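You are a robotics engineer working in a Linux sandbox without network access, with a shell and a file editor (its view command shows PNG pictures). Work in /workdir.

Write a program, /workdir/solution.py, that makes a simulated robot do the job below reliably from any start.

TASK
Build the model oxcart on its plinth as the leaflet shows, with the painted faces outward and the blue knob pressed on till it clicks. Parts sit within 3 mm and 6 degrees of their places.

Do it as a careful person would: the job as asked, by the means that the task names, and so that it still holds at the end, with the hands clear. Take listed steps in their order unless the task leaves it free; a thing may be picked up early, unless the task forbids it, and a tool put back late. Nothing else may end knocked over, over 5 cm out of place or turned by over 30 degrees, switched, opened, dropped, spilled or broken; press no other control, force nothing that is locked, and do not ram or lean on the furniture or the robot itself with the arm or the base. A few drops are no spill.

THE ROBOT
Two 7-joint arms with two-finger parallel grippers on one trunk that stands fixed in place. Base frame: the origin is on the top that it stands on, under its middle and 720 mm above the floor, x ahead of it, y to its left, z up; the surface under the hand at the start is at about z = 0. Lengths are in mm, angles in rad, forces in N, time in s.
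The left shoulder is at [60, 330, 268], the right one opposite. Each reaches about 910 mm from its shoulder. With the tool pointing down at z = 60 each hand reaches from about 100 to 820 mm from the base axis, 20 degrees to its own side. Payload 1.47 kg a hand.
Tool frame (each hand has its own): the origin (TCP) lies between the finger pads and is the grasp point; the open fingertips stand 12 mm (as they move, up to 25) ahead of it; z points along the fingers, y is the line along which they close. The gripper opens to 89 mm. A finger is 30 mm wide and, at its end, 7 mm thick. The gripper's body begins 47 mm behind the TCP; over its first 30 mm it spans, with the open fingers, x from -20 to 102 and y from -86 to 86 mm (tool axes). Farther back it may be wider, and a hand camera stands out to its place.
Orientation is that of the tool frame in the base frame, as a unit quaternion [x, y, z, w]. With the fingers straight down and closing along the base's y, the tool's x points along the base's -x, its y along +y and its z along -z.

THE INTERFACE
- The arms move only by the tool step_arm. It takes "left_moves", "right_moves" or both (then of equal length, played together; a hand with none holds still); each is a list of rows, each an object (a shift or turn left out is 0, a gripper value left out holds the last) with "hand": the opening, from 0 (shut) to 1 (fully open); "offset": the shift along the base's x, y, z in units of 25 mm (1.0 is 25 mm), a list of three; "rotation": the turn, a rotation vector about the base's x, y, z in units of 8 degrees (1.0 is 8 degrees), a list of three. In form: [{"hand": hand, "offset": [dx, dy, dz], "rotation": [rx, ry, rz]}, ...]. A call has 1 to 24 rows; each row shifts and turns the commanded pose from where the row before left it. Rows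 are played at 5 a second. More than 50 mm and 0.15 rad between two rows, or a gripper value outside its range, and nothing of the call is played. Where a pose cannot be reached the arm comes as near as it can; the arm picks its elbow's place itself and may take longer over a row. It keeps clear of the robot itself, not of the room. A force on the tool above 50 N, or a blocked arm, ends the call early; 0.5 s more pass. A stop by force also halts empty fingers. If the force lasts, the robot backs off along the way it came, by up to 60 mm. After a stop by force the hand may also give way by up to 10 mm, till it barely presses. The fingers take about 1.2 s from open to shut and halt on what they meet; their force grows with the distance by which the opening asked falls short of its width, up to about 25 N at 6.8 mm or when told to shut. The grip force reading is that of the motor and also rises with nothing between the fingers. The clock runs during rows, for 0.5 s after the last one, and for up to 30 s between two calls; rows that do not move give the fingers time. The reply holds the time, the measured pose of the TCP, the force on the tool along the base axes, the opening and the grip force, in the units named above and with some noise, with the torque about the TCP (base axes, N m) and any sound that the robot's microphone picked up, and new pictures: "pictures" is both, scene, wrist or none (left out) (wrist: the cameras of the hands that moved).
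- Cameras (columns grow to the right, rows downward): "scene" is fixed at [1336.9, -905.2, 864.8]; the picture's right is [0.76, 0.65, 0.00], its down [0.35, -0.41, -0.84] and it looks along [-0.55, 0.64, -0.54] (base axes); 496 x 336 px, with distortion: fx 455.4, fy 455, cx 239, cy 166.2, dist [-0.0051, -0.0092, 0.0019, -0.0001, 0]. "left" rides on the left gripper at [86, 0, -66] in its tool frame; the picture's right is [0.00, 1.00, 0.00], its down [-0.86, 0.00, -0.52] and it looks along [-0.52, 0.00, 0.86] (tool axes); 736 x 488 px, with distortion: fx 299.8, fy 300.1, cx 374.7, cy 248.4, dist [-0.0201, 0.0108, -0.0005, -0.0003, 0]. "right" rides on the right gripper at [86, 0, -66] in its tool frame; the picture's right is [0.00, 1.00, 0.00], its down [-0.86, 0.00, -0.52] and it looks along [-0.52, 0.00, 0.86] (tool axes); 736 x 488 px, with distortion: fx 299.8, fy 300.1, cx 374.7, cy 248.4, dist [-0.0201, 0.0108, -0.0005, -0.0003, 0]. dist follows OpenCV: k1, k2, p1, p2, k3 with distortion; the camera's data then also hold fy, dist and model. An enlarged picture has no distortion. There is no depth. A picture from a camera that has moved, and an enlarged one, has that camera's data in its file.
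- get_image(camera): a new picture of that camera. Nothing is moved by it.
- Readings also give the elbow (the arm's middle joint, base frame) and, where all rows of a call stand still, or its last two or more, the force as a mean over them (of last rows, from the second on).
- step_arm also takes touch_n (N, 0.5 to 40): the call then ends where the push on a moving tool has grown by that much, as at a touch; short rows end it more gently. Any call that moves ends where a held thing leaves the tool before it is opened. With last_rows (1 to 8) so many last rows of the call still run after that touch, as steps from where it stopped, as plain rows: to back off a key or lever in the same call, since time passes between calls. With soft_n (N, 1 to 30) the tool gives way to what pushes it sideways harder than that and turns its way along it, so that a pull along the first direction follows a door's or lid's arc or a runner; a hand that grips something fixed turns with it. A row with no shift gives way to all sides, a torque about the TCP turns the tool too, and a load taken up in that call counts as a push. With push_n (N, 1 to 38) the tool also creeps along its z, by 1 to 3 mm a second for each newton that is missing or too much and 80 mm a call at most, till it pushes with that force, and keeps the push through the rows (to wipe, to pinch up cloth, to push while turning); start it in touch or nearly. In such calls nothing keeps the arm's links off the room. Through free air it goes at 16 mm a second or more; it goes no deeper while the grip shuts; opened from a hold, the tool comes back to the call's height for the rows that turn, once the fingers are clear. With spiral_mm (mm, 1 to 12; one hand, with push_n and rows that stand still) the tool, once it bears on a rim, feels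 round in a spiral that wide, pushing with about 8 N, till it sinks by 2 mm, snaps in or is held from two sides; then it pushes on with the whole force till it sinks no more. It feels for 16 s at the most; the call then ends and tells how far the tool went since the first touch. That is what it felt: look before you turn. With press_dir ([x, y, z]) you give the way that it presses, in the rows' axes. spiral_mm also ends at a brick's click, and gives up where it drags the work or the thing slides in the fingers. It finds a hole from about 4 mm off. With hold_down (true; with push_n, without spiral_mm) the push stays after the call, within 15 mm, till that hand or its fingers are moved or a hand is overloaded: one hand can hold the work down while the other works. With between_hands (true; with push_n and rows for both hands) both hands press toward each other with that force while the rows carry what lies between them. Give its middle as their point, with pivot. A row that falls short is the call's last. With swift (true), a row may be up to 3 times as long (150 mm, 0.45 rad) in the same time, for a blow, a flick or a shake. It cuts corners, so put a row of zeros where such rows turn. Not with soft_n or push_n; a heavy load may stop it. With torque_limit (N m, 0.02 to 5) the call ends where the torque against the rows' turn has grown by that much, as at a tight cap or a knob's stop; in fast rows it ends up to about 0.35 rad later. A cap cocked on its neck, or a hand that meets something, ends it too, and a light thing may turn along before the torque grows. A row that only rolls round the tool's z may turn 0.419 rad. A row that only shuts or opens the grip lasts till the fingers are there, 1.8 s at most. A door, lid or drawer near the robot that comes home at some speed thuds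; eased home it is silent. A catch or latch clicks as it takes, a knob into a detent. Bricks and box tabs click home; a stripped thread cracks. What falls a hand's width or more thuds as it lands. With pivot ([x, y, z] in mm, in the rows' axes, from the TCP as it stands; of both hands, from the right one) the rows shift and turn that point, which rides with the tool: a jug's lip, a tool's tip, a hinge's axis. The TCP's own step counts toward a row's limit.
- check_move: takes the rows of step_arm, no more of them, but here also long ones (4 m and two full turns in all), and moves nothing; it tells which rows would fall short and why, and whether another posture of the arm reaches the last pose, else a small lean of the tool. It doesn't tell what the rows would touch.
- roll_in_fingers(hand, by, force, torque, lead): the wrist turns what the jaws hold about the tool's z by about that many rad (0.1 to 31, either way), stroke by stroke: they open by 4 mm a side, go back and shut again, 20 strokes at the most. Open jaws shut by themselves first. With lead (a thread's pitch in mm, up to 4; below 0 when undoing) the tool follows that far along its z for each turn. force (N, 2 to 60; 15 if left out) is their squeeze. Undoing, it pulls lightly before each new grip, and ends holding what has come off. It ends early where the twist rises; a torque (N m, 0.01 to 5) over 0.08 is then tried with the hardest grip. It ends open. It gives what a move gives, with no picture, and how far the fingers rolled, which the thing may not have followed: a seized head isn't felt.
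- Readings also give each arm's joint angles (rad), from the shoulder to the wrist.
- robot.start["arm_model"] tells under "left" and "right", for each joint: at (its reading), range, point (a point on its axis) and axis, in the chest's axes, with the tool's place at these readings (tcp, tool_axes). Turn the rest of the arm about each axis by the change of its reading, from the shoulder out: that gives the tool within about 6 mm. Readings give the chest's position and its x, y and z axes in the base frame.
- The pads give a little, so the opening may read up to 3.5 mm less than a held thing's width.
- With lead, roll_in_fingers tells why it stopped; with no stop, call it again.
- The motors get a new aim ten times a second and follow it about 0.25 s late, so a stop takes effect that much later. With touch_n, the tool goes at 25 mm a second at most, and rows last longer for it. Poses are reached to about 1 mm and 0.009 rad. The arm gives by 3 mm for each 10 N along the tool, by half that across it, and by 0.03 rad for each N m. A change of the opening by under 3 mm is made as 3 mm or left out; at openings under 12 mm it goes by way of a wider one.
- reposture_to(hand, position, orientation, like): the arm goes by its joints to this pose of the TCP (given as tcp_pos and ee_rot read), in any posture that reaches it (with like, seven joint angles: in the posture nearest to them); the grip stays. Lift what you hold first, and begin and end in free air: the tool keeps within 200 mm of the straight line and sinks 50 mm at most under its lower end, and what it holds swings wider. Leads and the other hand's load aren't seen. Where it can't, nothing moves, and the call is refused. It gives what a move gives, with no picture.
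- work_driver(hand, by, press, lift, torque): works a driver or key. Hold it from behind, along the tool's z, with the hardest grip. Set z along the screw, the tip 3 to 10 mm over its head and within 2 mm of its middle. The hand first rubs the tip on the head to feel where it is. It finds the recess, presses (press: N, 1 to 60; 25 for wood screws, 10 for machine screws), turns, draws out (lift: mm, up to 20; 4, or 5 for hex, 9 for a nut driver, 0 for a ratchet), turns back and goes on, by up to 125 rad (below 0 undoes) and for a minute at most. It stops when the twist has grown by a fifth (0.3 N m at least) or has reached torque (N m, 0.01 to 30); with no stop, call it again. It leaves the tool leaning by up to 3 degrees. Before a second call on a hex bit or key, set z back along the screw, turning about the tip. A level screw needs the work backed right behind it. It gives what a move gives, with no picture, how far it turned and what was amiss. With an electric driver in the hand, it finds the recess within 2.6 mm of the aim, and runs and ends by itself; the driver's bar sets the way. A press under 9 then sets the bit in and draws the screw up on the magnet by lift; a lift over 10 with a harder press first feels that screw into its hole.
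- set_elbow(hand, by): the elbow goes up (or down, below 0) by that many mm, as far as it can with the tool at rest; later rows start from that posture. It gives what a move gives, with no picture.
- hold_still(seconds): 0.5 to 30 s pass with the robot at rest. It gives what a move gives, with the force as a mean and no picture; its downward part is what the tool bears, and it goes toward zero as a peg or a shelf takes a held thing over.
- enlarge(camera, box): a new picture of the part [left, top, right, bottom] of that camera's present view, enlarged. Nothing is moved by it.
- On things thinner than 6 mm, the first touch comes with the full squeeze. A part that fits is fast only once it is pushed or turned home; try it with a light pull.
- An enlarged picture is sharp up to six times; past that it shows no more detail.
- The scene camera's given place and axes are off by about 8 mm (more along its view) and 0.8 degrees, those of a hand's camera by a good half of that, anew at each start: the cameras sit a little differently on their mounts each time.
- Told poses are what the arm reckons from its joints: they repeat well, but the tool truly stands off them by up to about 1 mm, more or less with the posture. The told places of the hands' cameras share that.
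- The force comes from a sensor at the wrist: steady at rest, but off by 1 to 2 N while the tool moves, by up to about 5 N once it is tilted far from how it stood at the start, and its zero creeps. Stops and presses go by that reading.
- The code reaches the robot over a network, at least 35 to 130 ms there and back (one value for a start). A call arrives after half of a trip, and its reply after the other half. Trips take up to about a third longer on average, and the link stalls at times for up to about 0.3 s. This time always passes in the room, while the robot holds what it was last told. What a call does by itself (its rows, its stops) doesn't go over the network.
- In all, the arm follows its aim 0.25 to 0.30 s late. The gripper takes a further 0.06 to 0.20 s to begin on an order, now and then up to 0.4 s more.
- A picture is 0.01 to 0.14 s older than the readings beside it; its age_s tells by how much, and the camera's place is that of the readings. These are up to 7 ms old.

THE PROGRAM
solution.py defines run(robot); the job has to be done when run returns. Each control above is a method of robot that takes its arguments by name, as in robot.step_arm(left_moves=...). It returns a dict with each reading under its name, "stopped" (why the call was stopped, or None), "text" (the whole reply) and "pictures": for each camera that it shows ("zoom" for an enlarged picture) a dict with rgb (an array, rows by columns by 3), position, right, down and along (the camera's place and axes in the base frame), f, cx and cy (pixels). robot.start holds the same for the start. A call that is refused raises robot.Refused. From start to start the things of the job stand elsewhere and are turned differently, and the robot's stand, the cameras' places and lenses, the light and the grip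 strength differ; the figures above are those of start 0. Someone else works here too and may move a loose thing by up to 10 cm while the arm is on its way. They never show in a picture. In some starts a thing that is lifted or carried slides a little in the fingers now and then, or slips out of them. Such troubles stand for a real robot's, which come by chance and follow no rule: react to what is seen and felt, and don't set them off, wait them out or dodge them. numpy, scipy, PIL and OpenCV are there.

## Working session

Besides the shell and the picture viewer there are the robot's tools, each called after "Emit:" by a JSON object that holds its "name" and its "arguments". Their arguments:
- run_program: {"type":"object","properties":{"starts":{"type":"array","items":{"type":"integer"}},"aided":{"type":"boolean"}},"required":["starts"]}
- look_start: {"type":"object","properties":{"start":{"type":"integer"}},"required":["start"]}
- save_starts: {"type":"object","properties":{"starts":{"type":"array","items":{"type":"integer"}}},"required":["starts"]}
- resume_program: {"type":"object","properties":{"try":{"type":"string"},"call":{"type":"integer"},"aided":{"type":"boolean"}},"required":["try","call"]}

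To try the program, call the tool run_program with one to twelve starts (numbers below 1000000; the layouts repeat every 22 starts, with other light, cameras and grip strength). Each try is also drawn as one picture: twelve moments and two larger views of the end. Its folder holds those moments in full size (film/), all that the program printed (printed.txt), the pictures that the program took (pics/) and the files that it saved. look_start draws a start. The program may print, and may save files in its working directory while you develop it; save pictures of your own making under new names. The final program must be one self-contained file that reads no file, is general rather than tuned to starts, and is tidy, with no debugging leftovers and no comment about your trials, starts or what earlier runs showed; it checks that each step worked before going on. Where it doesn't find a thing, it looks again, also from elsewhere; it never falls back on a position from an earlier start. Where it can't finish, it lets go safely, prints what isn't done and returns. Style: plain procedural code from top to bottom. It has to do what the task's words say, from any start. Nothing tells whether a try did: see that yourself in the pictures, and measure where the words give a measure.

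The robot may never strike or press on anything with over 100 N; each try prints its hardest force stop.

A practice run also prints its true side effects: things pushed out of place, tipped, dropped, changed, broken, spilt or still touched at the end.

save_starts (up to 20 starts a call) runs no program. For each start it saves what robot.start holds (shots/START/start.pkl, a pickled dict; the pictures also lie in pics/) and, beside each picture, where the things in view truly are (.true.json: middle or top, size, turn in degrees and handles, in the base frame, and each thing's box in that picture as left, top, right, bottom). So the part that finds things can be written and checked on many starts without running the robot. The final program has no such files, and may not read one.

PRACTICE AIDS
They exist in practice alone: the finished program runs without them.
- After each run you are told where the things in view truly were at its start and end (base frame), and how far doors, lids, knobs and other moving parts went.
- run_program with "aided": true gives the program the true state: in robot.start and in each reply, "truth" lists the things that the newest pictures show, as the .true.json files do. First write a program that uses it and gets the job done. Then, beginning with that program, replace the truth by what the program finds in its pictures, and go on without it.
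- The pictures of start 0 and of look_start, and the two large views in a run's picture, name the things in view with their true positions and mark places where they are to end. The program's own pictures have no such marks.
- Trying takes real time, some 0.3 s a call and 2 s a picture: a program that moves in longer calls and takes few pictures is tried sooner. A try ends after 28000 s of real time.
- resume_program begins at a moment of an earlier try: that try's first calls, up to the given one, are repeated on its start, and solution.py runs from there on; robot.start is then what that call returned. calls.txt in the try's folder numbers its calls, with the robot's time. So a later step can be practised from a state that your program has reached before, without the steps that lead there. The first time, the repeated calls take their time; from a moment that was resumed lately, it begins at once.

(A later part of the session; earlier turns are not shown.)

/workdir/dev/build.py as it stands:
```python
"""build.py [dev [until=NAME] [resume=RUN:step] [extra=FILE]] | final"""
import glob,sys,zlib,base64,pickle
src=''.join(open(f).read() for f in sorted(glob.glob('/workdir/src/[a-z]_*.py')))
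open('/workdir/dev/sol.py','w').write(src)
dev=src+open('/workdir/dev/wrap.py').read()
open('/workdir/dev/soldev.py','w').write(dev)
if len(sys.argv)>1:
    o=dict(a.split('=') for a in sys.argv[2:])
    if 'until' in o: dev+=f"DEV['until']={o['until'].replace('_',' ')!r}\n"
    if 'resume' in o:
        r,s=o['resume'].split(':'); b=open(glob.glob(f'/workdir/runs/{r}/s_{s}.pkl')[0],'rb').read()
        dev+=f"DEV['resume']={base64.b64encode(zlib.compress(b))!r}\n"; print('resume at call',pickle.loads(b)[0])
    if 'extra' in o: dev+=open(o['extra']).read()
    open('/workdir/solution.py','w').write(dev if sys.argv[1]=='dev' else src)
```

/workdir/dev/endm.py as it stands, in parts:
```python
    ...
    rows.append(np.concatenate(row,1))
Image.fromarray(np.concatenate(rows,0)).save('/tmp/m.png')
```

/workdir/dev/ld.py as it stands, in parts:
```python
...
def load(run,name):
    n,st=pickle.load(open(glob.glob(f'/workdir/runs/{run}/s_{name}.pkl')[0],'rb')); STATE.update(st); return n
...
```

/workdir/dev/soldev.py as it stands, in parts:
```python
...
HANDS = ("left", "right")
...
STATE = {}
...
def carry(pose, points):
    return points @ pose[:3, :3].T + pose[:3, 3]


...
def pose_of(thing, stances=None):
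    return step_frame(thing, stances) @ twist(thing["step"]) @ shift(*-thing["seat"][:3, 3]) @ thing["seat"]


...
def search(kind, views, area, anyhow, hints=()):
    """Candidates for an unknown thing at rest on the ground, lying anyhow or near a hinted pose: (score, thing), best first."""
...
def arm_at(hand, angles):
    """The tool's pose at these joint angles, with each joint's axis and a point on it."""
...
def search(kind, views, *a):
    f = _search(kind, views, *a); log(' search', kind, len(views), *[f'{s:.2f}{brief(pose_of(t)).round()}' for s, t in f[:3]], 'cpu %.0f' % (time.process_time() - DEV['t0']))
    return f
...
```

View /workdir/runs/032_start75/film.png

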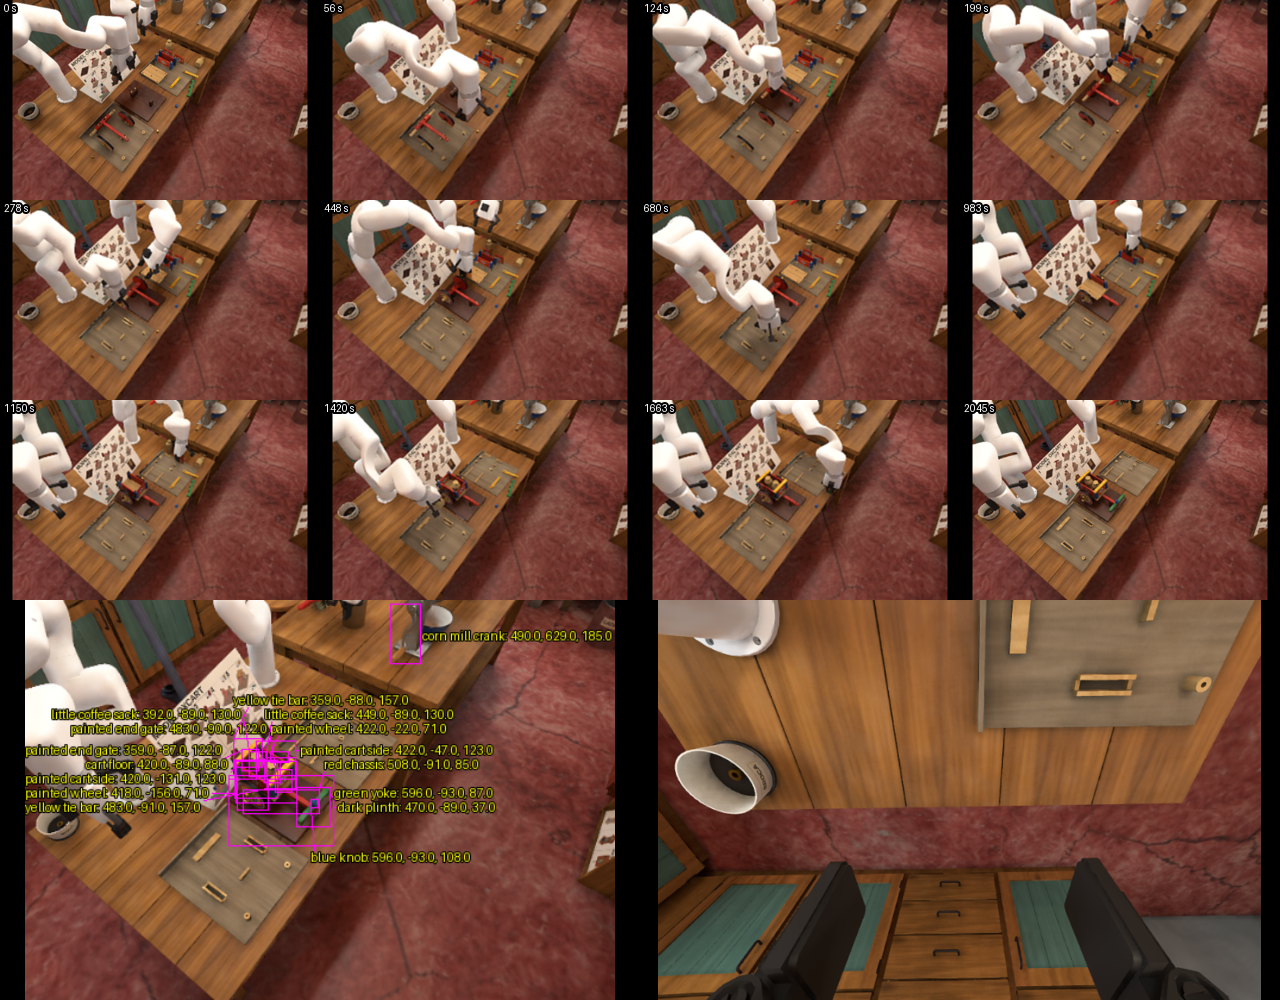

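```bash
cd /workdir/dev; cat > /tmp/a.py <<'E'
import pickle,numpy as np,glob,os,re
from soldev import *
for d in sorted(glob.glob('/workdir/runs/0[23]*_start*')):
    if not os.path.exists(d+'/replies.pkl'): continue
    try: x=pickle.load(open(d+'/replies.pkl','rb'))
    except Exception as e: print(d,e); continue
    n0,start,replies=x[:3]
    hits=[(i+1+n0,c,r) for i,(c,r) in enumerate(replies) if 'leant' in r['text'] or 'press of base' in r['text'] or 'touched' in r['text']]
    for i,c,r in hits[:5]:
        print(os.path.basename(d),i,c,[l for l in r['text'].split('\n') if 'leant' in l or 'press of' in l or 'touched' in l], r.get('right_joint angles'), r.get('left_joint angles'))
E
./py /tmp/a.py
```

```text
020_start3 207 step_arm ['the right upper arm leant on something, up to 5 N'] [-0.415, 0.766, 0.014, 1.353, 0.182, 1.18, -2.339] [-0.543, -0.588, 0.026, 2.365, 0.016, 1.361, -2.1]
022_start13 647 step_arm ['the right upper arm leant on something, up to 10 N'] [0.25, 0.967, 0.037, 1.073, 0.531, 1.178, -1.861] [-0.548, -0.588, 0.031, 2.365, 0.017, 1.363, -2.093]
022_start13 648 hold_still ['the right upper arm leant on something, up to 9 N'] [0.251, 0.967, 0.037, 1.075, 0.531, 1.176, -1.861] [-0.548, -0.588, 0.031, 2.365, 0.017, 1.363, -2.093]
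022_start13 650 step_arm ['the right upper arm leant on something, up to 14 N'] [0.246, 0.972, 0.04, 1.066, 0.534, 1.185, -1.862] [-0.548, -0.588, 0.031, 2.365, 0.017, 1.363, -2.093]
022_start13 651 hold_still ['the right upper arm leant on something, up to 12 N'] [0.246, 0.972, 0.04, 1.066, 0.534, 1.185, -1.862] [-0.548, -0.588, 0.031, 2.365, 0.017, 1.363, -2.093]
022_start13 652 step_arm ['the right upper arm leant on something, up to 24 N'] [0.258, 0.998, 0.052, 1.079, 0.541, 1.143, -1.868] [-0.546, -0.588, 0.031, 2.365, 0.017, 1.363, -2.093]
024_start11 178 reposture_to ['the right upper arm leant on something, up to 13 N'] [-0.408, 0.833, 0.054, 1.108, 0.152, 1.356, -2.299] [-0.546, -0.59, 0.031, 2.367, 0.019, 1.36, -2.091]
024_start11 179 step_arm ['the right upper arm leant on something, up to 7 N'] [-0.408, 0.85, 0.056, 1.138, 0.152, 1.309, -2.304] [-0.546, -0.59, 0.031, 2.367, 0.019, 1.36, -2.091]
024_start11 180 hold_still ['the right upper arm leant on something, up to 7 N'] [-0.408, 0.85, 0.056, 1.14, 0.152, 1.309, -2.304] [-0.546, -0.59, 0.031, 2.367, 0.019, 1.36, -2.091]
024_start11 182 step_arm ['the right upper arm leant on something, up to 6 N'] [-0.408, 0.85, 0.056, 1.14, 0.152, 1.307, -2.304] [-0.546, -0.59, 0.031, 2.367, 0.019, 1.36, -2.091]
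024_start11 183 hold_still ['the right upper arm leant on something, up to 6 N'] [-0.408, 0.85, 0.056, 1.14, 0.152, 1.307, -2.304] [-0.546, -0.59, 0.031, 2.367, 0.019, 1.36, -2.091]
024_start12 187 step_arm ['the right upper arm leant on something, up to 20 N'] [-0.3, 0.911, 0.01, 1.098, 0.18, 1.353, 0.661] [-0.543, -0.588, 0.026, 2.365, 0.017, 1.363, -2.089]
024_start12 188 step_arm ['the right upper arm leant on something, up to 21 N'] [-0.291, 0.92, 0.01, 1.168, 0.185, 1.274, 0.654] [-0.543, -0.588, 0.026, 2.365, 0.017, 1.363, -2.089]
024_start12 189 step_arm ['the right upper arm leant on something, up to 12 N'] [-0.291, 0.92, 0.01, 1.168, 0.185, 1.272, 0.653] [-0.543, -0.588, 0.026, 2.365, 0.017, 1.363, -2.089]
024_start12 190 hold_still ['the right upper arm leant on something, up to 8 N'] [-0.291, 0.92, 0.01, 1.168, 0.185, 1.272, 0.653] [-0.543, -0.588, 0.026, 2.365, 0.017, 1.363, -2.089]
024_start12 191 step_arm ['the right upper arm leant on something, up to 11 N'] [-0.293, 0.871, 0.009, 1.136, 0.183, 1.351, 0.667] [-0.543, -0.588, 0.026, 2.365, 0.017, 1.363, -2.089]
028_start47 188 reposture_to ['the right upper arm leant on something, up to 6 N'] [-0.415, 0.815, 0.031, 1.127, 0.122, 1.403, -2.564] [-0.543, -0.585, 0.028, 2.363, 0.014, 1.365, -2.093]
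028_start47 194 step_arm ['the right upper arm leant on something, up to 5 N'] [-0.415, 0.848, 0.038, 1.206, 0.122, 1.302, -2.569] [-0.543, -0.585, 0.028, 2.363, 0.014, 1.365, -2.093]
028_start47 195 step_arm ['the right upper arm leant on something, up to 4 N'] [-0.41, 0.859, 0.044, 1.271, 0.122, 1.223, -2.571] [-0.543, -0.585, 0.028, 2.363, 0.014, 1.365, -2.093]
028_start47 198 step_arm ['the right upper arm leant on something, up to 5 N'] [-0.415, 0.806, 0.047, 1.246, 0.117, 1.302, -2.559] [-0.543, -0.585, 0.028, 2.363, 0.014, 1.365, -2.093]
028_start53 854 step_arm ['the right upper arm leant on something, up to 13 N'] [0.489, 1.089, 0.007, 0.93, -0.016, 1.126, 0.408] [-0.545, -0.586, 0.03, 2.363, 0.016, 1.365, -2.094]
028_start53 855 step_arm ['the right upper arm leant on something, up to 12 N'] [0.489, 1.089, 0.007, 0.93, -0.016, 1.124, 0.408] [-0.545, -0.586, 0.03, 2.363, 0.016, 1.365, -2.094]
028_start53 856 step_arm ['the right upper arm leant on something, up to 20 N'] [0.489, 1.103, 0.007, 0.904, -0.016, 1.145, 0.407] [-0.545, -0.586, 0.03, 2.363, 0.016, 1.365, -2.094]
028_start53 857 hold_still ['the right upper arm leant on something, up to 17 N'] [0.489, 1.103, 0.007, 0.904, -0.016, 1.145, 0.407] [-0.545, -0.586, 0.03, 2.363, 0.016, 1.365, -2.094]
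028_start53 858 step_arm ['the right upper arm leant on something, up to 17 N'] [0.487, 1.051, 0.007, 0.885, -0.016, 1.216, 0.405] [-0.545, -0.586, 0.03, 2.363, 0.016, 1.365, -2.094]
028_start56 187 step_arm ['the right upper arm leant on something, up to 5 N'] [-0.335, 0.855, 0.061, 1.127, 0.133, 1.339, -2.403] [-0.546, -0.586, 0.031, 2.363, 0.019, 1.365, -2.096]
028_start56 188 hold_still ['the right upper arm leant on something, up to 5 N'] [-0.335, 0.853, 0.061, 1.131, 0.133, 1.337, -2.403] [-0.546, -0.586, 0.031, 2.363, 0.019, 1.365, -2.096]
028_start56 192 step_arm ['the right upper arm leant on something, up to 6 N'] [-0.304, 0.834, 0.024, 1.234, 0.161, 1.237, -2.419] [-0.546, -0.586, 0.031, 2.363, 0.019, 1.365, -2.096]
029_start0 365 step_arm ['the right upper arm leant on something, up to 26 N'] [-0.253, 0.897, 1.185, 2.075, 0.162, -0.124, -1.557] [-0.543, -0.586, 0.031, 2.363, 0.016, 1.365, -2.091]
029_start0 383 step_arm ['the right upper arm leant on something, up to 7 N'] [-0.855, 0.775, 1.6, 2.365, 0.115, 0.04, -1.503] [-0.295, -0.22, 0.195, 2.546, 1.276, 0.953, -2.386]
029_start11 188 reposture_to ['the right upper arm leant on something, up to 23 N'] [-0.379, 0.887, 0.017, 1.004, 0.159, 1.431, -2.41] [-0.538, -0.585, 0.021, 2.361, 0.014, 1.365, -2.096]
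029_start11 189 step_arm ['the right upper arm leant on something, up to 25 N'] [-0.377, 0.902, 0.019, 1.037, 0.157, 1.382, -2.417] [-0.538, -0.585, 0.021, 2.361, 0.012, 1.365, -2.096]
029_start11 190 hold_still ['the right upper arm leant on something, up to 24 N'] [-0.377, 0.902, 0.019, 1.038, 0.157, 1.381, -2.417] [-0.538, -0.585, 0.021, 2.361, 0.012, 1.365, -2.096]
029_start11 192 step_arm ['the right upper arm leant on something, up to 24 N'] [-0.377, 0.897, 0.019, 1.047, 0.157, 1.375, -2.419] [-0.538, -0.585, 0.021, 2.361, 0.012, 1.365, -2.096]
029_start11 193 hold_still ['the right upper arm leant on something, up to 22 N'] [-0.377, 0.897, 0.019, 1.047, 0.157, 1.375, -2.419] [-0.538, -0.585, 0.021, 2.361, 0.014, 1.365, -2.096]
029_start20 386 step_arm ['the right upper arm leant on something, up to 4 N'] [0.086, 0.927, -0.019, 1.035, 0.089, 1.422, 0.286] [-0.543, -0.583, 0.028, 2.36, 0.017, 1.367, -2.094]
029_start20 387 hold_still ['the right upper arm leant on something, up to 4 N'] [0.086, 0.925, -0.019, 1.037, 0.089, 1.421, 0.286] [-0.543, -0.583, 0.028, 2.36, 0.017, 1.367, -2.094]
029_start20 391 step_arm ['the right upper arm leant on something, up to 7 N'] [0.091, 0.922, -0.019, 1.115, 0.091, 1.347, 0.284] [-0.543, -0.583, 0.028, 2.36, 0.017, 1.367, -2.094]
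029_start20 392 step_arm ['the right upper arm leant on something, up to 7 N'] [0.094, 0.915, -0.019, 1.182, 0.093, 1.276, 0.284] [-0.543, -0.583, 0.028, 2.36, 0.017, 1.367, -2.094]
029_start20 393 step_arm ['the right upper arm leant on something, up to 9 N'] [0.086, 0.929, -0.017, 1.033, 0.087, 1.424, 0.283] [-0.543, -0.583, 0.028, 2.36, 0.017, 1.367, -2.094]
029_start21 239 reposture_to ['the right upper arm leant on something, up to 8 N'] [-0.457, 0.763, -0.002, 1.119, 0.543, 1.562, 1.018] [-0.545, -0.59, 0.028, 2.367, 0.017, 1.361, -2.089]
029_start21 374 step_arm ['the right upper arm leant on something, up to 5 N'] [-0.625, 0.59, 0.723, 1.899, -0.517, 0.845, -1.7] [-0.545, -0.583, 0.031, 2.361, 0.017, 1.368, -2.096]
029_start21 375 step_arm ['the right upper arm leant on something, up to 8 N'] [-0.688, 0.627, 0.794, 1.887, -0.583, 0.869, -1.958] [-0.545, -0.583, 0.031, 2.361, 0.017, 1.368, -2.096]
030_start77 185 reposture_to ['the right upper arm leant on something, up to 15 N'] [-0.391, 0.85, 0.016, 1.077, 0.183, 1.381, -2.314] [-0.541, -0.585, 0.023, 2.363, 0.017, 1.361, -2.096]
030_start77 186 step_arm ['the right upper arm leant on something, up to 14 N'] [-0.391, 0.864, 0.019, 1.117, 0.182, 1.328, -2.323] [-0.541, -0.585, 0.023, 2.363, 0.017, 1.361, -2.096]
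030_start77 187 hold_still ['the right upper arm leant on something, up to 14 N'] [-0.391, 0.862, 0.019, 1.119, 0.182, 1.326, -2.323] [-0.541, -0.585, 0.023, 2.363, 0.017, 1.361, -2.096]
030_start77 189 step_arm ['the right upper arm leant on something, up to 15 N'] [-0.391, 0.866, 0.019, 1.114, 0.183, 1.33, -2.318] [-0.541, -0.585, 0.023, 2.363, 0.017, 1.361, -2.096]
030_start77 190 hold_still ['the right upper arm leant on something, up to 14 N'] [-0.391, 0.866, 0.019, 1.115, 0.183, 1.328, -2.318] [-0.541, -0.585, 0.023, 2.363, 0.017, 1.361, -2.096]
032_start69 185 reposture_to ['the right upper arm leant on something, up to 5 N'] [-0.396, 0.827, 0.024, 1.105, 0.098, 1.417, -2.656] [-0.541, -0.588, 0.026, 2.363, 0.016, 1.365, -2.094]
032_start69 191 step_arm ['the right upper arm leant on something, up to 9 N'] [-0.394, 0.845, 0.031, 1.208, 0.098, 1.299, -2.662] [-0.539, -0.588, 0.026, 2.363, 0.016, 1.365, -2.094]
032_start69 192 step_arm ['the right upper arm leant on something, up to 9 N'] [-0.393, 0.857, 0.035, 1.274, 0.096, 1.218, -2.663] [-0.539, -0.588, 0.026, 2.363, 0.016, 1.365, -2.094]
032_start69 193 step_arm ['the right upper arm leant on something, up to 11 N'] [-0.389, 0.848, 0.033, 1.29, 0.094, 1.203, -2.66] [-0.539, -0.588, 0.026, 2.363, 0.016, 1.365, -2.094]
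032_start75 356 step_arm ['the right upper arm leant on something, up to 13 N'] [-1.031, 0.037, 0.613, 2.382, 1.072, 1.124, -2.831] [-0.538, -0.583, 0.024, 2.36, 0.014, 1.368, -2.091]
032_start78 232 reposture_to ['the right upper arm leant on something, up to 5 N'] [-0.286, 0.867, -0.009, 1.037, 0.162, 1.436, 0.648] [-0.541, -0.583, 0.026, 2.361, 0.017, 1.365, -2.094]
032_start78 238 step_arm ['the right upper arm leant on something, up to 15 N'] [-0.293, 0.916, 0.0, 1.091, 0.183, 1.358, 0.625] [-0.541, -0.583, 0.026, 2.361, 0.017, 1.365, -2.094]
032_start78 239 step_arm ['the right upper arm leant on something, up to 10 N'] [-0.283, 0.923, 0.002, 1.162, 0.188, 1.279, 0.62] [-0.541, -0.583, 0.026, 2.361, 0.017, 1.365, -2.094]
032_start78 242 step_arm ['the right upper arm leant on something, up to 7 N'] [-0.286, 0.873, 0.0, 1.134, 0.185, 1.356, 0.63] [-0.541, -0.583, 0.026, 2.361, 0.017, 1.365, -2.094]
032_start87 59 reposture_to ['the right upper arm leant on something, up to 21 N'] [-0.436, 0.819, -0.003, 1.044, 0.054, 1.885, 0.08] [-0.539, -0.583, 0.023, 2.36, 0.016, 1.368, -2.094]
032_start87 60 hold_still ['the right upper arm leant on something, up to 16 N'] [-0.436, 0.819, -0.003, 1.044, 0.054, 1.887, 0.082] [-0.539, -0.583, 0.023, 2.36, 0.016, 1.368, -2.094]
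032_start87 62 step_arm ['the right upper arm leant on something, up to 16 N'] [-0.436, 0.822, -0.003, 1.04, 0.054, 1.89, 0.077] [-0.539, -0.583, 0.023, 2.36, 0.016, 1.368, -2.094]
032_start87 63 hold_still ['the right upper arm leant on something, up to 16 N'] [-0.436, 0.822, -0.003, 1.04, 0.054, 1.89, 0.077] [-0.539, -0.583, 0.023, 2.36, 0.016, 1.368, -2.094]
032_start87 64 reposture_to ['the right upper arm leant on something, up to 19 N'] [-0.037, -0.23, -0.002, 2.457, -0.002, 0.915, -0.035] [-0.538, -0.583, 0.023, 2.36, 0.016, 1.368, -2.094]
```

```bash
cd /workdir/dev; python build.py >/dev/null; cat > t35.py <<'E'
import pickle,numpy as np,glob,os,re
from soldev import *
rows=[]
for d in sorted(glob.glob('/workdir/runs/0[23]*_start*')):
    if not os.path.exists(d+'/replies.pkl') or not os.path.exists(d+'/s_end.pkl'): continue
    try:
        n0,start,replies=pickle.load(open(d+'/replies.pkl','rb'))[:3]
        n,st=pickle.load(open(d+'/s_end.pkl','rb'))
    except Exception as e: print(d,e); continue
    STATE.clear(); STATE.update(st)
    L=[t for t in STATE['things'] if t['kind']=='leaflet']
    if not L: continue
    try: P=pose_of(L[0])
    except Exception as e: print(d,e); continue
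    corners=carry(P,np.array([(-151.6,-210,257.2),(-151.6,210,257.2)]))
    k=0
    for i,(c,r) in enumerate(replies):
        if c not in('step_arm','reposture_to','hold_still'): continue
        for h in HANDS:
            m=re.search(h+r' (upper arm|forearm|\w+) leant on something, up to (\d+) N',r['text'])
            q=np.array(r[h+'_joint angles'])
            _,ax,pt=arm_at(h,q)
            rows.append(dict(run=os.path.basename(d),i=i+1+n0,c=c,h=h,q=q,F=int(m.group(2)) if m else 0,ax=ax,pt=pt,P=P)); k+=bool(m)
    print(os.path.basename(d),corners.round().tolist(),k)
pickle.dump(rows,open('/tmp/lean.pkl','wb'))
E
./py t35.py | tail -70
```

```text
022_start14 [[168.0, -256.0, 260.0], [158.0, 164.0, 260.0]] 0
022_start19 [[138.0, -177.0, 259.0], [164.0, 242.0, 259.0]] 0
022_start2 [[158.0, -244.0, 260.0], [162.0, 176.0, 259.0]] 0
022_start3 [[159.0, -246.0, 259.0], [118.0, 172.0, 259.0]] 0
022_start5 [[159.0, -245.0, 259.0], [161.0, 175.0, 259.0]] 0
022_start6 [[57.0, -221.0, 257.0], [142.0, 190.0, 258.0]] 0
022_start7 [[127.0, -252.0, 256.0], [135.0, 168.0, 258.0]] 0
022_start9 [[155.0, -261.0, 260.0], [122.0, 158.0, 259.0]] 0
024_start11 [[161.0, -282.0, 260.0], [164.0, 138.0, 259.0]] 6
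024_start12 [[157.0, -242.0, 259.0], [172.0, 178.0, 259.0]] 5
024_start15 [[155.0, -237.0, 259.0], [144.0, 182.0, 258.0]] 0
024_start16 [[174.0, -244.0, 259.0], [128.0, 174.0, 259.0]] 0
024_start17 [[83.0, -231.0, 257.0], [107.0, 189.0, 256.0]] 0
024_start18 [[159.0, -264.0, 259.0], [166.0, 156.0, 259.0]] 0
024_start20 [[106.0, -241.0, 257.0], [115.0, 179.0, 258.0]] 0
024_start21 [[163.0, -273.0, 260.0], [119.0, 145.0, 259.0]] 0
024_start29 [[159.0, -259.0, 260.0], [136.0, 161.0, 259.0]] 0
024_start31 [[161.0, -263.0, 260.0], [122.0, 155.0, 260.0]] 0
024_start41 [[137.0, -178.0, 258.0], [163.0, 241.0, 259.0]] 0
024_start8 [[161.0, -272.0, 260.0], [140.0, 147.0, 259.0]] 0
027_start18 [[159.0, -264.0, 259.0], [166.0, 156.0, 259.0]] 0
028_start44 [[161.0, -264.0, 259.0], [135.0, 156.0, 259.0]] 0
028_start45 [[103.0, -227.0, 257.0], [113.0, 193.0, 257.0]] 0
028_start46 [[158.0, -243.0, 260.0], [162.0, 177.0, 259.0]] 0
028_start47 [[159.0, -245.0, 259.0], [119.0, 173.0, 259.0]] 4
028_start48 [[107.0, -194.0, 258.0], [143.0, 225.0, 258.0]] 0
028_start49 [[158.0, -245.0, 259.0], [160.0, 175.0, 259.0]] 0
028_start50 [[128.0, -244.0, 257.0], [139.0, 176.0, 257.0]] 0
028_start53 [[160.0, -264.0, 259.0], [121.0, 154.0, 259.0]] 5
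028_start54 [[160.0, -255.0, 259.0], [163.0, 165.0, 259.0]] 0
028_start56 [[156.0, -242.0, 259.0], [171.0, 178.0, 259.0]] 3
028_start57 [[100.0, -228.0, 257.0], [143.0, 190.0, 258.0]] 0
028_start58 [[168.0, -256.0, 259.0], [158.0, 164.0, 259.0]] 0
029_start0 [[161.0, -263.0, 260.0], [136.0, 156.0, 259.0]] 2
029_start1 [[153.0, -230.0, 258.0], [111.0, 188.0, 258.0]] 0
029_start11 [[161.0, -282.0, 260.0], [164.0, 138.0, 259.0]] 10
029_start13 [[156.0, -242.0, 258.0], [140.0, 178.0, 258.0]] 0
029_start15 [[155.0, -238.0, 259.0], [145.0, 182.0, 259.0]] 0
029_start16 [[174.0, -244.0, 259.0], [128.0, 174.0, 259.0]] 0
029_start2 [[158.0, -244.0, 260.0], [162.0, 176.0, 259.0]] 0
029_start20 [[159.0, -251.0, 259.0], [116.0, 167.0, 259.0]] 17
029_start21 [[163.0, -273.0, 260.0], [119.0, 145.0, 259.0]] 3
029_start4 [[107.0, -192.0, 258.0], [145.0, 226.0, 258.0]] 0
029_start5 [[158.0, -245.0, 259.0], [161.0, 175.0, 259.0]] 0
029_start8 [[161.0, -272.0, 260.0], [140.0, 147.0, 259.0]] 0
030_start59 [[155.0, -238.0, 258.0], [144.0, 182.0, 259.0]] 0
030_start60 [[173.0, -244.0, 258.0], [127.0, 173.0, 258.0]] 0
030_start61 [[158.0, -245.0, 259.0], [109.0, 172.0, 259.0]] 0
030_start62 [[154.0, -262.0, 260.0], [167.0, 158.0, 259.0]] 0
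030_start63 [[137.0, -177.0, 258.0], [164.0, 242.0, 258.0]] 0
030_start64 [[158.0, -249.0, 259.0], [114.0, 168.0, 258.0]] 0
030_start65 [[163.0, -274.0, 260.0], [119.0, 143.0, 260.0]] 0
030_start73 [[152.0, -259.0, 257.0], [136.0, 161.0, 258.0]] 0
030_start74 [[162.0, -272.0, 260.0], [141.0, 148.0, 259.0]] 0
030_start76 [[160.0, -253.0, 259.0], [165.0, 167.0, 258.0]] 0
030_start77 [[159.0, -283.0, 259.0], [162.0, 137.0, 259.0]] 9
030_start79 [[157.0, -241.0, 260.0], [142.0, 179.0, 259.0]] 0
031_start65 [[163.0, -274.0, 260.0], [119.0, 143.0, 260.0]] 0
032_start66 [[160.0, -262.0, 260.0], [137.0, 158.0, 259.0]] 0
032_start67 [[156.0, -238.0, 259.0], [114.0, 180.0, 259.0]] 0
032_start68 [[156.0, -244.0, 259.0], [161.0, 176.0, 259.0]] 0
032_start69 [[160.0, -245.0, 259.0], [119.0, 173.0, 259.0]] 4
032_start70 [[107.0, -193.0, 258.0], [142.0, 225.0, 258.0]] 0
032_start71 [[158.0, -245.0, 259.0], [160.0, 175.0, 259.0]] 0
032_start72 [[158.0, -251.0, 259.0], [139.0, 169.0, 258.0]] 0
032_start75 [[161.0, -262.0, 259.0], [122.0, 156.0, 258.0]] 1
032_start78 [[157.0, -241.0, 259.0], [172.0, 178.0, 259.0]] 4
032_start80 [[169.0, -255.0, 260.0], [158.0, 164.0, 259.0]] 0
032_start85 [[137.0, -178.0, 258.0], [163.0, 241.0, 258.0]] 0
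032_start87 [[161.0, -274.0, 258.0], [117.0, 144.0, 259.0]] 5
```

View /workdir/runs/032_start75/film/03_199s.png

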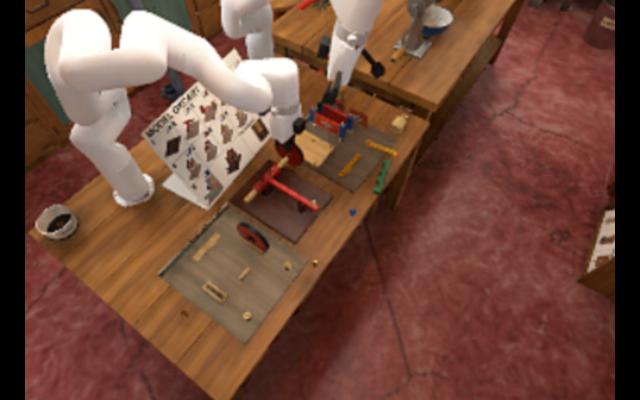

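```bash
cd /workdir/dev; cat > t36.py <<'E'
import pickle,numpy as np,cv2
from soldev import *
rows=pickle.load(open('/tmp/lean.pkl','rb'))
bad={'022_start6','022_start7','024_start17','024_start20','028_start45','028_start50','028_start57'}
ys=np.linspace(-210,210,85)
edge=np.r_[np.c_[np.full(85,-151.6),ys,np.full(85,257.2)]]
side=np.concatenate([np.c_[np.linspace(-151.6,-100,12),np.full(12,s*210),np.linspace(257.2,171,12)] for s in (1,-1)])
E=np.r_[edge,side]
def local(r):
    u=r['ax'][2]; v=r['ax'][1]; w=np.cross(v,u)
    return (carry(r['P'],E)-r['pt'][1])@np.c_[u,v,w]
neg=[];pos=[]
for r in rows:
    if r['run'] in bad or r['h']!='right': continue
    L=local(r); L=L[(np.abs(L[:,1:])<160).all(1)&(L[:,0]>-100)&(L[:,0]<300)]
    if r['F']==0: neg.append(L)
    elif r['c']=='hold_still' or True: pos.append((r,L))
neg=np.concatenate(neg)
print(len(neg),len(pos))
for r,L in pos:
    if r['c']=='hold_still' or r['run'] in('032_start75','029_start0','029_start21'):
        c=local(r)[0]; k=np.argmin(np.hypot(L[:,1],L[:,2]))
        print(r['run'],r['i'],r['c'][:4],r['F'],r['q'][:3],'corner',c.round(),'nearest',L[k].round(), np.hypot(*L[k,1:]).round())
im=np.full((2*420,4*420,3),255,np.uint8)
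for k,(lo,hi) in enumerate([(-40,10),(10,40),(40,60),(60,80),(80,100),(100,120),(120,145),(145,200)]):
    o=np.array([k%4*420+210,k//4*420+210])
    for p in np.unique((neg[(neg[:,0]>=lo)&(neg[:,0]<hi)][:,1:]*1.3).round().astype(int),axis=0): cv2.circle(im,tuple(int(a) for a in o+p),1,(0,160,0),-1)
    for r,L in pos:
        c=local(r)[0]
        if lo<=c[0]<hi: cv2.circle(im,tuple(int(a) for a in o+c[1:]*1.3),3,(0,0,255),-1)
    for rad in (50,100): cv2.circle(im,tuple(int(a) for a in o),int(rad*1.3),(180,180,180),1)
    cv2.putText(im,f'u {lo}..{hi}  (v right, w down)',tuple(int(a) for a in o-(200,190)),0,0.5,(0,0,0))
cv2.imwrite('/tmp/m.png',im)
E
./py t36.py; ls ../shots | head -30; python - <<'E'
import json,glob
f=sorted(glob.glob('/workdir/shots/0/pics/*.true.json')+glob.glob('/workdir/shots/0/*.true.json'))
print(f)
for x in f:
    j=json.load(open(x)); j=j if isinstance(j,list) else j.get('things',j)
    print([t['name'] for t in j])
E
```

```text
1085769 86
022_start13 648 hold 9 [0.25 0.97 0.04] corner [89. 62. 73.] nearest [89. 62. 73.] 96.0
022_start13 651 hold 12 [0.25 0.97 0.04] corner [89. 63. 73.] nearest [89. 63. 73.] 96.0
024_start11 180 hold 7 [-0.41  0.85  0.06] corner [50. 84. 55.] nearest [50. 84. 55.] 101.0
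024_start11 183 hold 6 [-0.41  0.85  0.06] corner [50. 84. 55.] nearest [50. 84. 55.] 101.0
024_start12 190 hold 8 [-0.29  0.92  0.01] corner [ 48. 113.  48.] nearest [ 48. 113.  48.] 123.0
028_start53 857 hold 17 [0.49 1.1  0.01] corner [102.  12.  62.] nearest [102.  12.  62.] 63.0
028_start56 188 hold 5 [-0.34  0.85  0.06] corner [ 41. 115.  48.] nearest [ 41. 115.  48.] 124.0
029_start0 365 step 26 [-0.25  0.9   1.19] corner [58. 91. 57.] nearest [58. 91. 57.] 107.0
029_start0 383 step 7 [-0.85  0.78  1.6 ] corner [  5. 121.  17.] nearest [  5. 121.  17.] 122.0
029_start11 190 hold 24 [-0.38  0.9   0.02] corner [55. 82. 54.] nearest [55. 82. 54.] 98.0
029_start11 193 hold 22 [-0.38  0.9   0.02] corner [55. 82. 54.] nearest [55. 82. 54.] 98.0
029_start11 197 hold 10 [-0.35  0.89  0.02] corner [56. 80. 56.] nearest [56. 80. 56.] 97.0
029_start20 387 hold 4 [ 0.09  0.93 -0.02] corner [79. 70. 70.] nearest [79. 70. 70.] 99.0
029_start20 394 hold 5 [ 0.09  0.93 -0.02] corner [79. 70. 70.] nearest [79. 70. 70.] 99.0
029_start20 396 hold 4 [ 0.09  0.93 -0.02] corner [79. 70. 70.] nearest [79. 70. 70.] 99.0
029_start20 1272 hold 45 [ 0.07  1.01 -0.16] corner [83. 72. 63.] nearest [83. 72. 63.] 95.0
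029_start20 1274 hold 42 [ 0.07  1.01 -0.16] corner [84. 72. 62.] nearest [84. 72. 62.] 95.0
029_start20 1277 hold 44 [ 0.07  1.02 -0.16] corner [84. 72. 62.] nearest [84. 72. 62.] 95.0
029_start21 239 repo 8 [-0.46  0.76 -0.  ] corner [41. 97. 54.] nearest [41. 97. 54.] 111.0
029_start21 374 step 5 [-0.62  0.59  0.72] corner [ 21. 107.  46.] nearest [ 21. 107.  46.] 116.0
029_start21 375 step 8 [-0.69  0.63  0.79] corner [ 19. 110.  40.] nearest [ 19. 110.  40.] 117.0
030_start77 187 hold 14 [-0.39  0.86  0.02] corner [50. 82. 55.] nearest [50. 82. 55.] 98.0
030_start77 190 hold 14 [-0.39  0.87  0.02] corner [50. 82. 55.] nearest [50. 82. 55.] 98.0
032_start75 356 step 13 [-1.03  0.04  0.61] corner [ -9. 121.  -6.] nearest [ -9. 121.  -6.] 122.0
032_start87 60 hold 16 [-0.44  0.82 -0.  ] corner [43. 94. 53.] nearest [43. 94. 53.] 108.0
032_start87 63 hold 16 [-0.44  0.82 -0.  ] corner [43. 94. 53.] nearest [43. 94. 53.] 108.0
0
1
10
11
12
13
14
15
16
17
18
19
2
20
21
3
4
5
6
7
8
9
['/workdir/shots/0/pics/000_left.true.json', '/workdir/shots/0/pics/000_right.true.json', '/workdir/shots/0/pics/000_scene.true.json']
['dark plinth', 'red chassis', 'painted wheel', 'brass linchpin', 'painted wheel', 'brass linchpin', 'cart floor', 'painted cart side', 'painted cart side', 'painted end gate', 'painted end gate', 'little coffee sack', 'little coffee sack', 'yellow tie bar', 'yellow tie bar', 'green yoke']
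['dark plinth', 'red chassis', 'painted wheel', 'brass linchpin', 'painted wheel', 'brass linchpin', 'cart floor', 'painted cart side', 'painted cart side', 'painted end gate', 'painted end gate', 'little coffee sack', 'little coffee sack', 'yellow tie bar', 'yellow tie bar', 'green yoke']
['dark plinth', 'red chassis', 'painted wheel', 'brass linchpin', 'painted wheel', 'brass linchpin', 'cart floor', 'painted cart side', 'painted cart side', 'painted end gate', 'painted end gate', 'little coffee sack', 'little coffee sack', 'yellow tie bar', 'yellow tie bar', 'green yoke']
```

View /tmp/m.png

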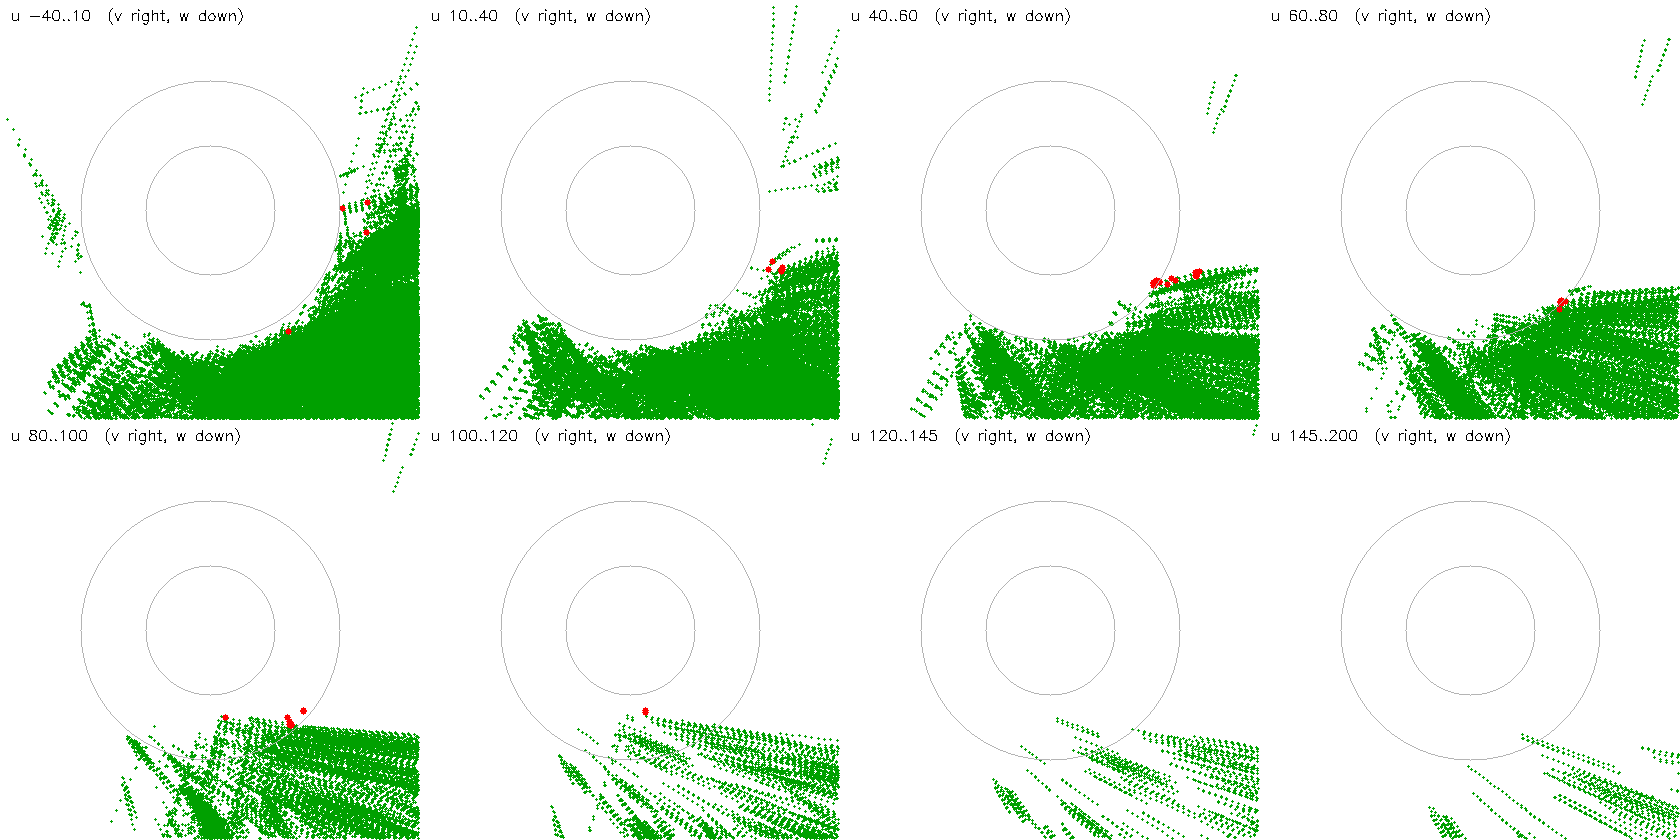

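```bash
cd /workdir/dev; cat > t37.py <<'E'
import pickle,numpy as np,glob,os
from soldev import *
from scipy.optimize import least_squares
data=[]
for d in sorted(glob.glob('/workdir/runs/03[02]_start*'))[:14]:
    n0,start,replies=pickle.load(open(d+'/replies.pkl','rb'))[:3]
    n,st=pickle.load(open(d+'/s_end.pkl','rb'))
    prev=None
    for i,(c,r) in enumerate(replies):
        if 'right_joint angles' not in r: continue
        if prev is not None and c=='step_arm':
            for h in HANDS:
                a,b=np.array(prev[h+'_joint angles']),np.array(r[h+'_joint angles'])
                if np.abs(a-b).max()>0.5: data.append((st['arms'],st['chest'],h,a,b,os.path.basename(d),i+1))
        prev=r
print(len(data))
def sim(h,a,b,w,n=8):
    A,B=arm_at(h,a)[0],arm_at(h,b)[0]; q=a.copy()
    # rotation along the joint interpolation, position straight
    for s in np.linspace(0,1,n+1)[1:]:
        goal=arm_at(h,a+s*(b-a))[0]; goal[:3,3]=A[:3,3]+s*(B-A)[:3,3]
        for _ in range(2):
            pose,axes,points=arm_at(h,q)
            e=np.r_[(goal-pose)[:3,3]/300,cv2.Rodrigues(goal[:3,:3]@pose[:3,:3].T)[0][:,0]]
            J=np.c_[np.cross(axes,pose[:3,3]-points)/300,axes].T*w
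            q=q+w*(J.T@np.linalg.solve(J@J.T+1e-5*np.eye(6),e))
    return q
def res(lw,sub):
    out=[]
    for arms,chest,h,a,b,*_ in sub:
        STATE['arms']=arms;STATE['chest']=chest
        out.append(sim(h,a,b,np.exp(np.r_[lw,0]))[2]-b[2])
    return np.array(out)
true=np.array([b[2]-a[2] for _,_,h,a,b,*_ in data])
r=res(np.zeros(6),data)
print('drift rms',true.std(),'max',np.abs(true).max(),'minnorm err',r.std(),np.abs(r).max())
for k in np.argsort(-np.abs(true))[:25]: print(data[k][5:],data[k][2],data[k][3].round(2),data[k][4].round(2),'err %.2f'%r[k])
f=least_squares(res,np.zeros(6),args=(data[::3],),loss='soft_l1',f_scale=0.05,max_nfev=12)
print(np.exp(f.x)); r=res(f.x,data); print(r.std(),np.abs(r).max())
E
./py t37.py
```

```text
319
drift rms 0.20167994361865094 max 0.77 minnorm err 0.029785538372414322 0.12265870666234407
('030_start59', 619) left [-0.2  -0.58  0.    2.8   0.19  1.13 -2.52] [-0.21 -0.5   0.78  2.48  0.41  0.97 -0.78] err 0.05
('030_start77', 570) left [-0.02 -0.57  0.01  2.8   0.26  1.06 -2.25] [-0.07 -0.39  0.71  2.34  0.32  1.01 -0.63] err 0.04
('030_start60', 622) left [-0.23 -0.61 -0.02  2.81  0.02  1.21  0.1 ] [ 0.07 -0.1   0.52  2.39  0.31  0.94  0.99] err 0.04
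('030_start61', 522) left [-0.14 -0.22 -0.01  2.63 -0.01  0.74 -0.14] [ 0.04 -0.22  0.52  2.41  0.13  0.92  1.53] err 0.05
('030_start62', 690) left [-0.28 -0.03 -0.06  2.6   0.    0.56 -0.35] [ 0.   -0.06  0.47  2.6   0.05  0.59  1.43] err -0.00
('030_start64', 500) left [-0.02 -0.24  0.01  2.64  0.    0.74 -0.01] [ 0.17 -0.1   0.53  2.37  0.08  0.86  1.69] err 0.04
('030_start74', 520) left [ 0.03 -0.26  0.02  2.66 -0.04  0.74  0.04] [ 0.21 -0.09  0.51  2.29  0.04  0.92  1.74] err 0.06
('030_start63', 298) left [ 0.3   0.36  0.02  2.03  0.    0.74 -1.42] [ 0.48  0.5  -0.46  1.91  0.31  0.79  0.66] err 0.00
('030_start63', 655) left [-0.01  0.49 -0.05  1.83  0.02  0.82  1.5 ] [ 0.03  0.32  0.41  1.95 -0.16  0.9   0.22] err -0.03
('030_start73', 341) left [ 0.79  0.45 -0.07  1.67  0.7   0.99  0.04] [ 1.36  0.54 -0.53  1.46  0.07  1.38  2.3 ] err 0.02
('030_start64', 540) left [-0.21 -0.21 -0.05  2.52 -0.01  0.83 -0.2 ] [ 0.1  -0.01  0.41  2.31 -0.    0.84  0.72] err 0.02
('030_start79', 503) left [-0.13 -0.2  -0.02  2.61  0.01  0.73 -0.16] [ 0.1   0.02  0.44  2.26 -0.01  0.86  1.63] err 0.05
('032_start66', 198) left [ 0.59  0.96 -0.01  1.03 -0.23  1.12  1.43] [ 0.1   0.21  0.44  2.01  0.06  0.87 -0.38] err 0.08
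('030_start79', 553) left [-0.29  0.27 -0.    1.95  0.    0.91  0.05] [-0.09  0.27  0.44  1.99 -0.14  0.91 -1.56] err 0.02
('032_start67', 639) left [-0.17  0.64 -0.03  1.61  0.02  0.9   1.73] [-0.05  0.48  0.4   1.91 -0.25  0.81  0.64] err -0.01
('030_start59', 581) left [-0.28  0.39 -0.03  1.78  0.02  0.97 -0.04] [-0.11  0.13  0.4   2.16 -0.06  0.86 -1.61] err 0.02
('030_start77', 614) left [-0.17 -0.18 -0.03  2.77 -0.    0.55 -0.79] [ 0.09  0.06  0.4   2.31 -0.04  0.78  1.24] err 0.09
('030_start77', 706) left [ 0.35  0.64  0.    1.57 -0.02  0.92  0.88] [ 0.39  0.83  0.42  1.07 -0.32  1.3  -0.88] err 0.01
('030_start73', 902) right [ 0.38  0.98  0.04  1.    0.2   1.29 -2.22] [ 0.79  0.61 -0.38  1.44  0.21  1.08 -0.59] err 0.01
('030_start59', 789) right [-0.26  0.65  0.03  1.59 -0.02  0.9  -0.47] [-0.1   0.61  0.44  1.69 -0.32  0.91 -1.6 ] err 0.01
('030_start79', 242) right [ 0.18  0.8   0.08  1.27  0.16  1.14 -1.95] [ 0.75  0.77 -0.33  1.34  0.24  1.22  0.17] err 0.00
('030_start74', 795) right [ 0.54  0.55 -0.26  1.54  0.16  1.06 -0.98] [ 0.9   0.63 -0.67  1.51  0.41  1.15  1.25] err 0.01
('032_start66', 909) right [-0.41  0.23 -0.01  2.26 -0.01  0.66 -0.7 ] [-0.15  0.37  0.39  2.07 -0.22  0.74 -1.63] err 0.01
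('030_start63', 485) left [-0.16 -0.22  0.01  2.62 -0.01  0.74 -0.14] [ 0.05 -0.02  0.42  2.2   0.01  0.96  1.52] err 0.07
('030_start61', 566) left [-0.36 -0.1  -0.    2.41  0.02  0.83 -0.01] [ 0.   -0.01  0.4   2.31  0.01  0.84  0.52] err 0.02
[0.97 1.96 0.97 0.69 0.95 1.  ]
0.028118608006626182 0.13249215757295302
```

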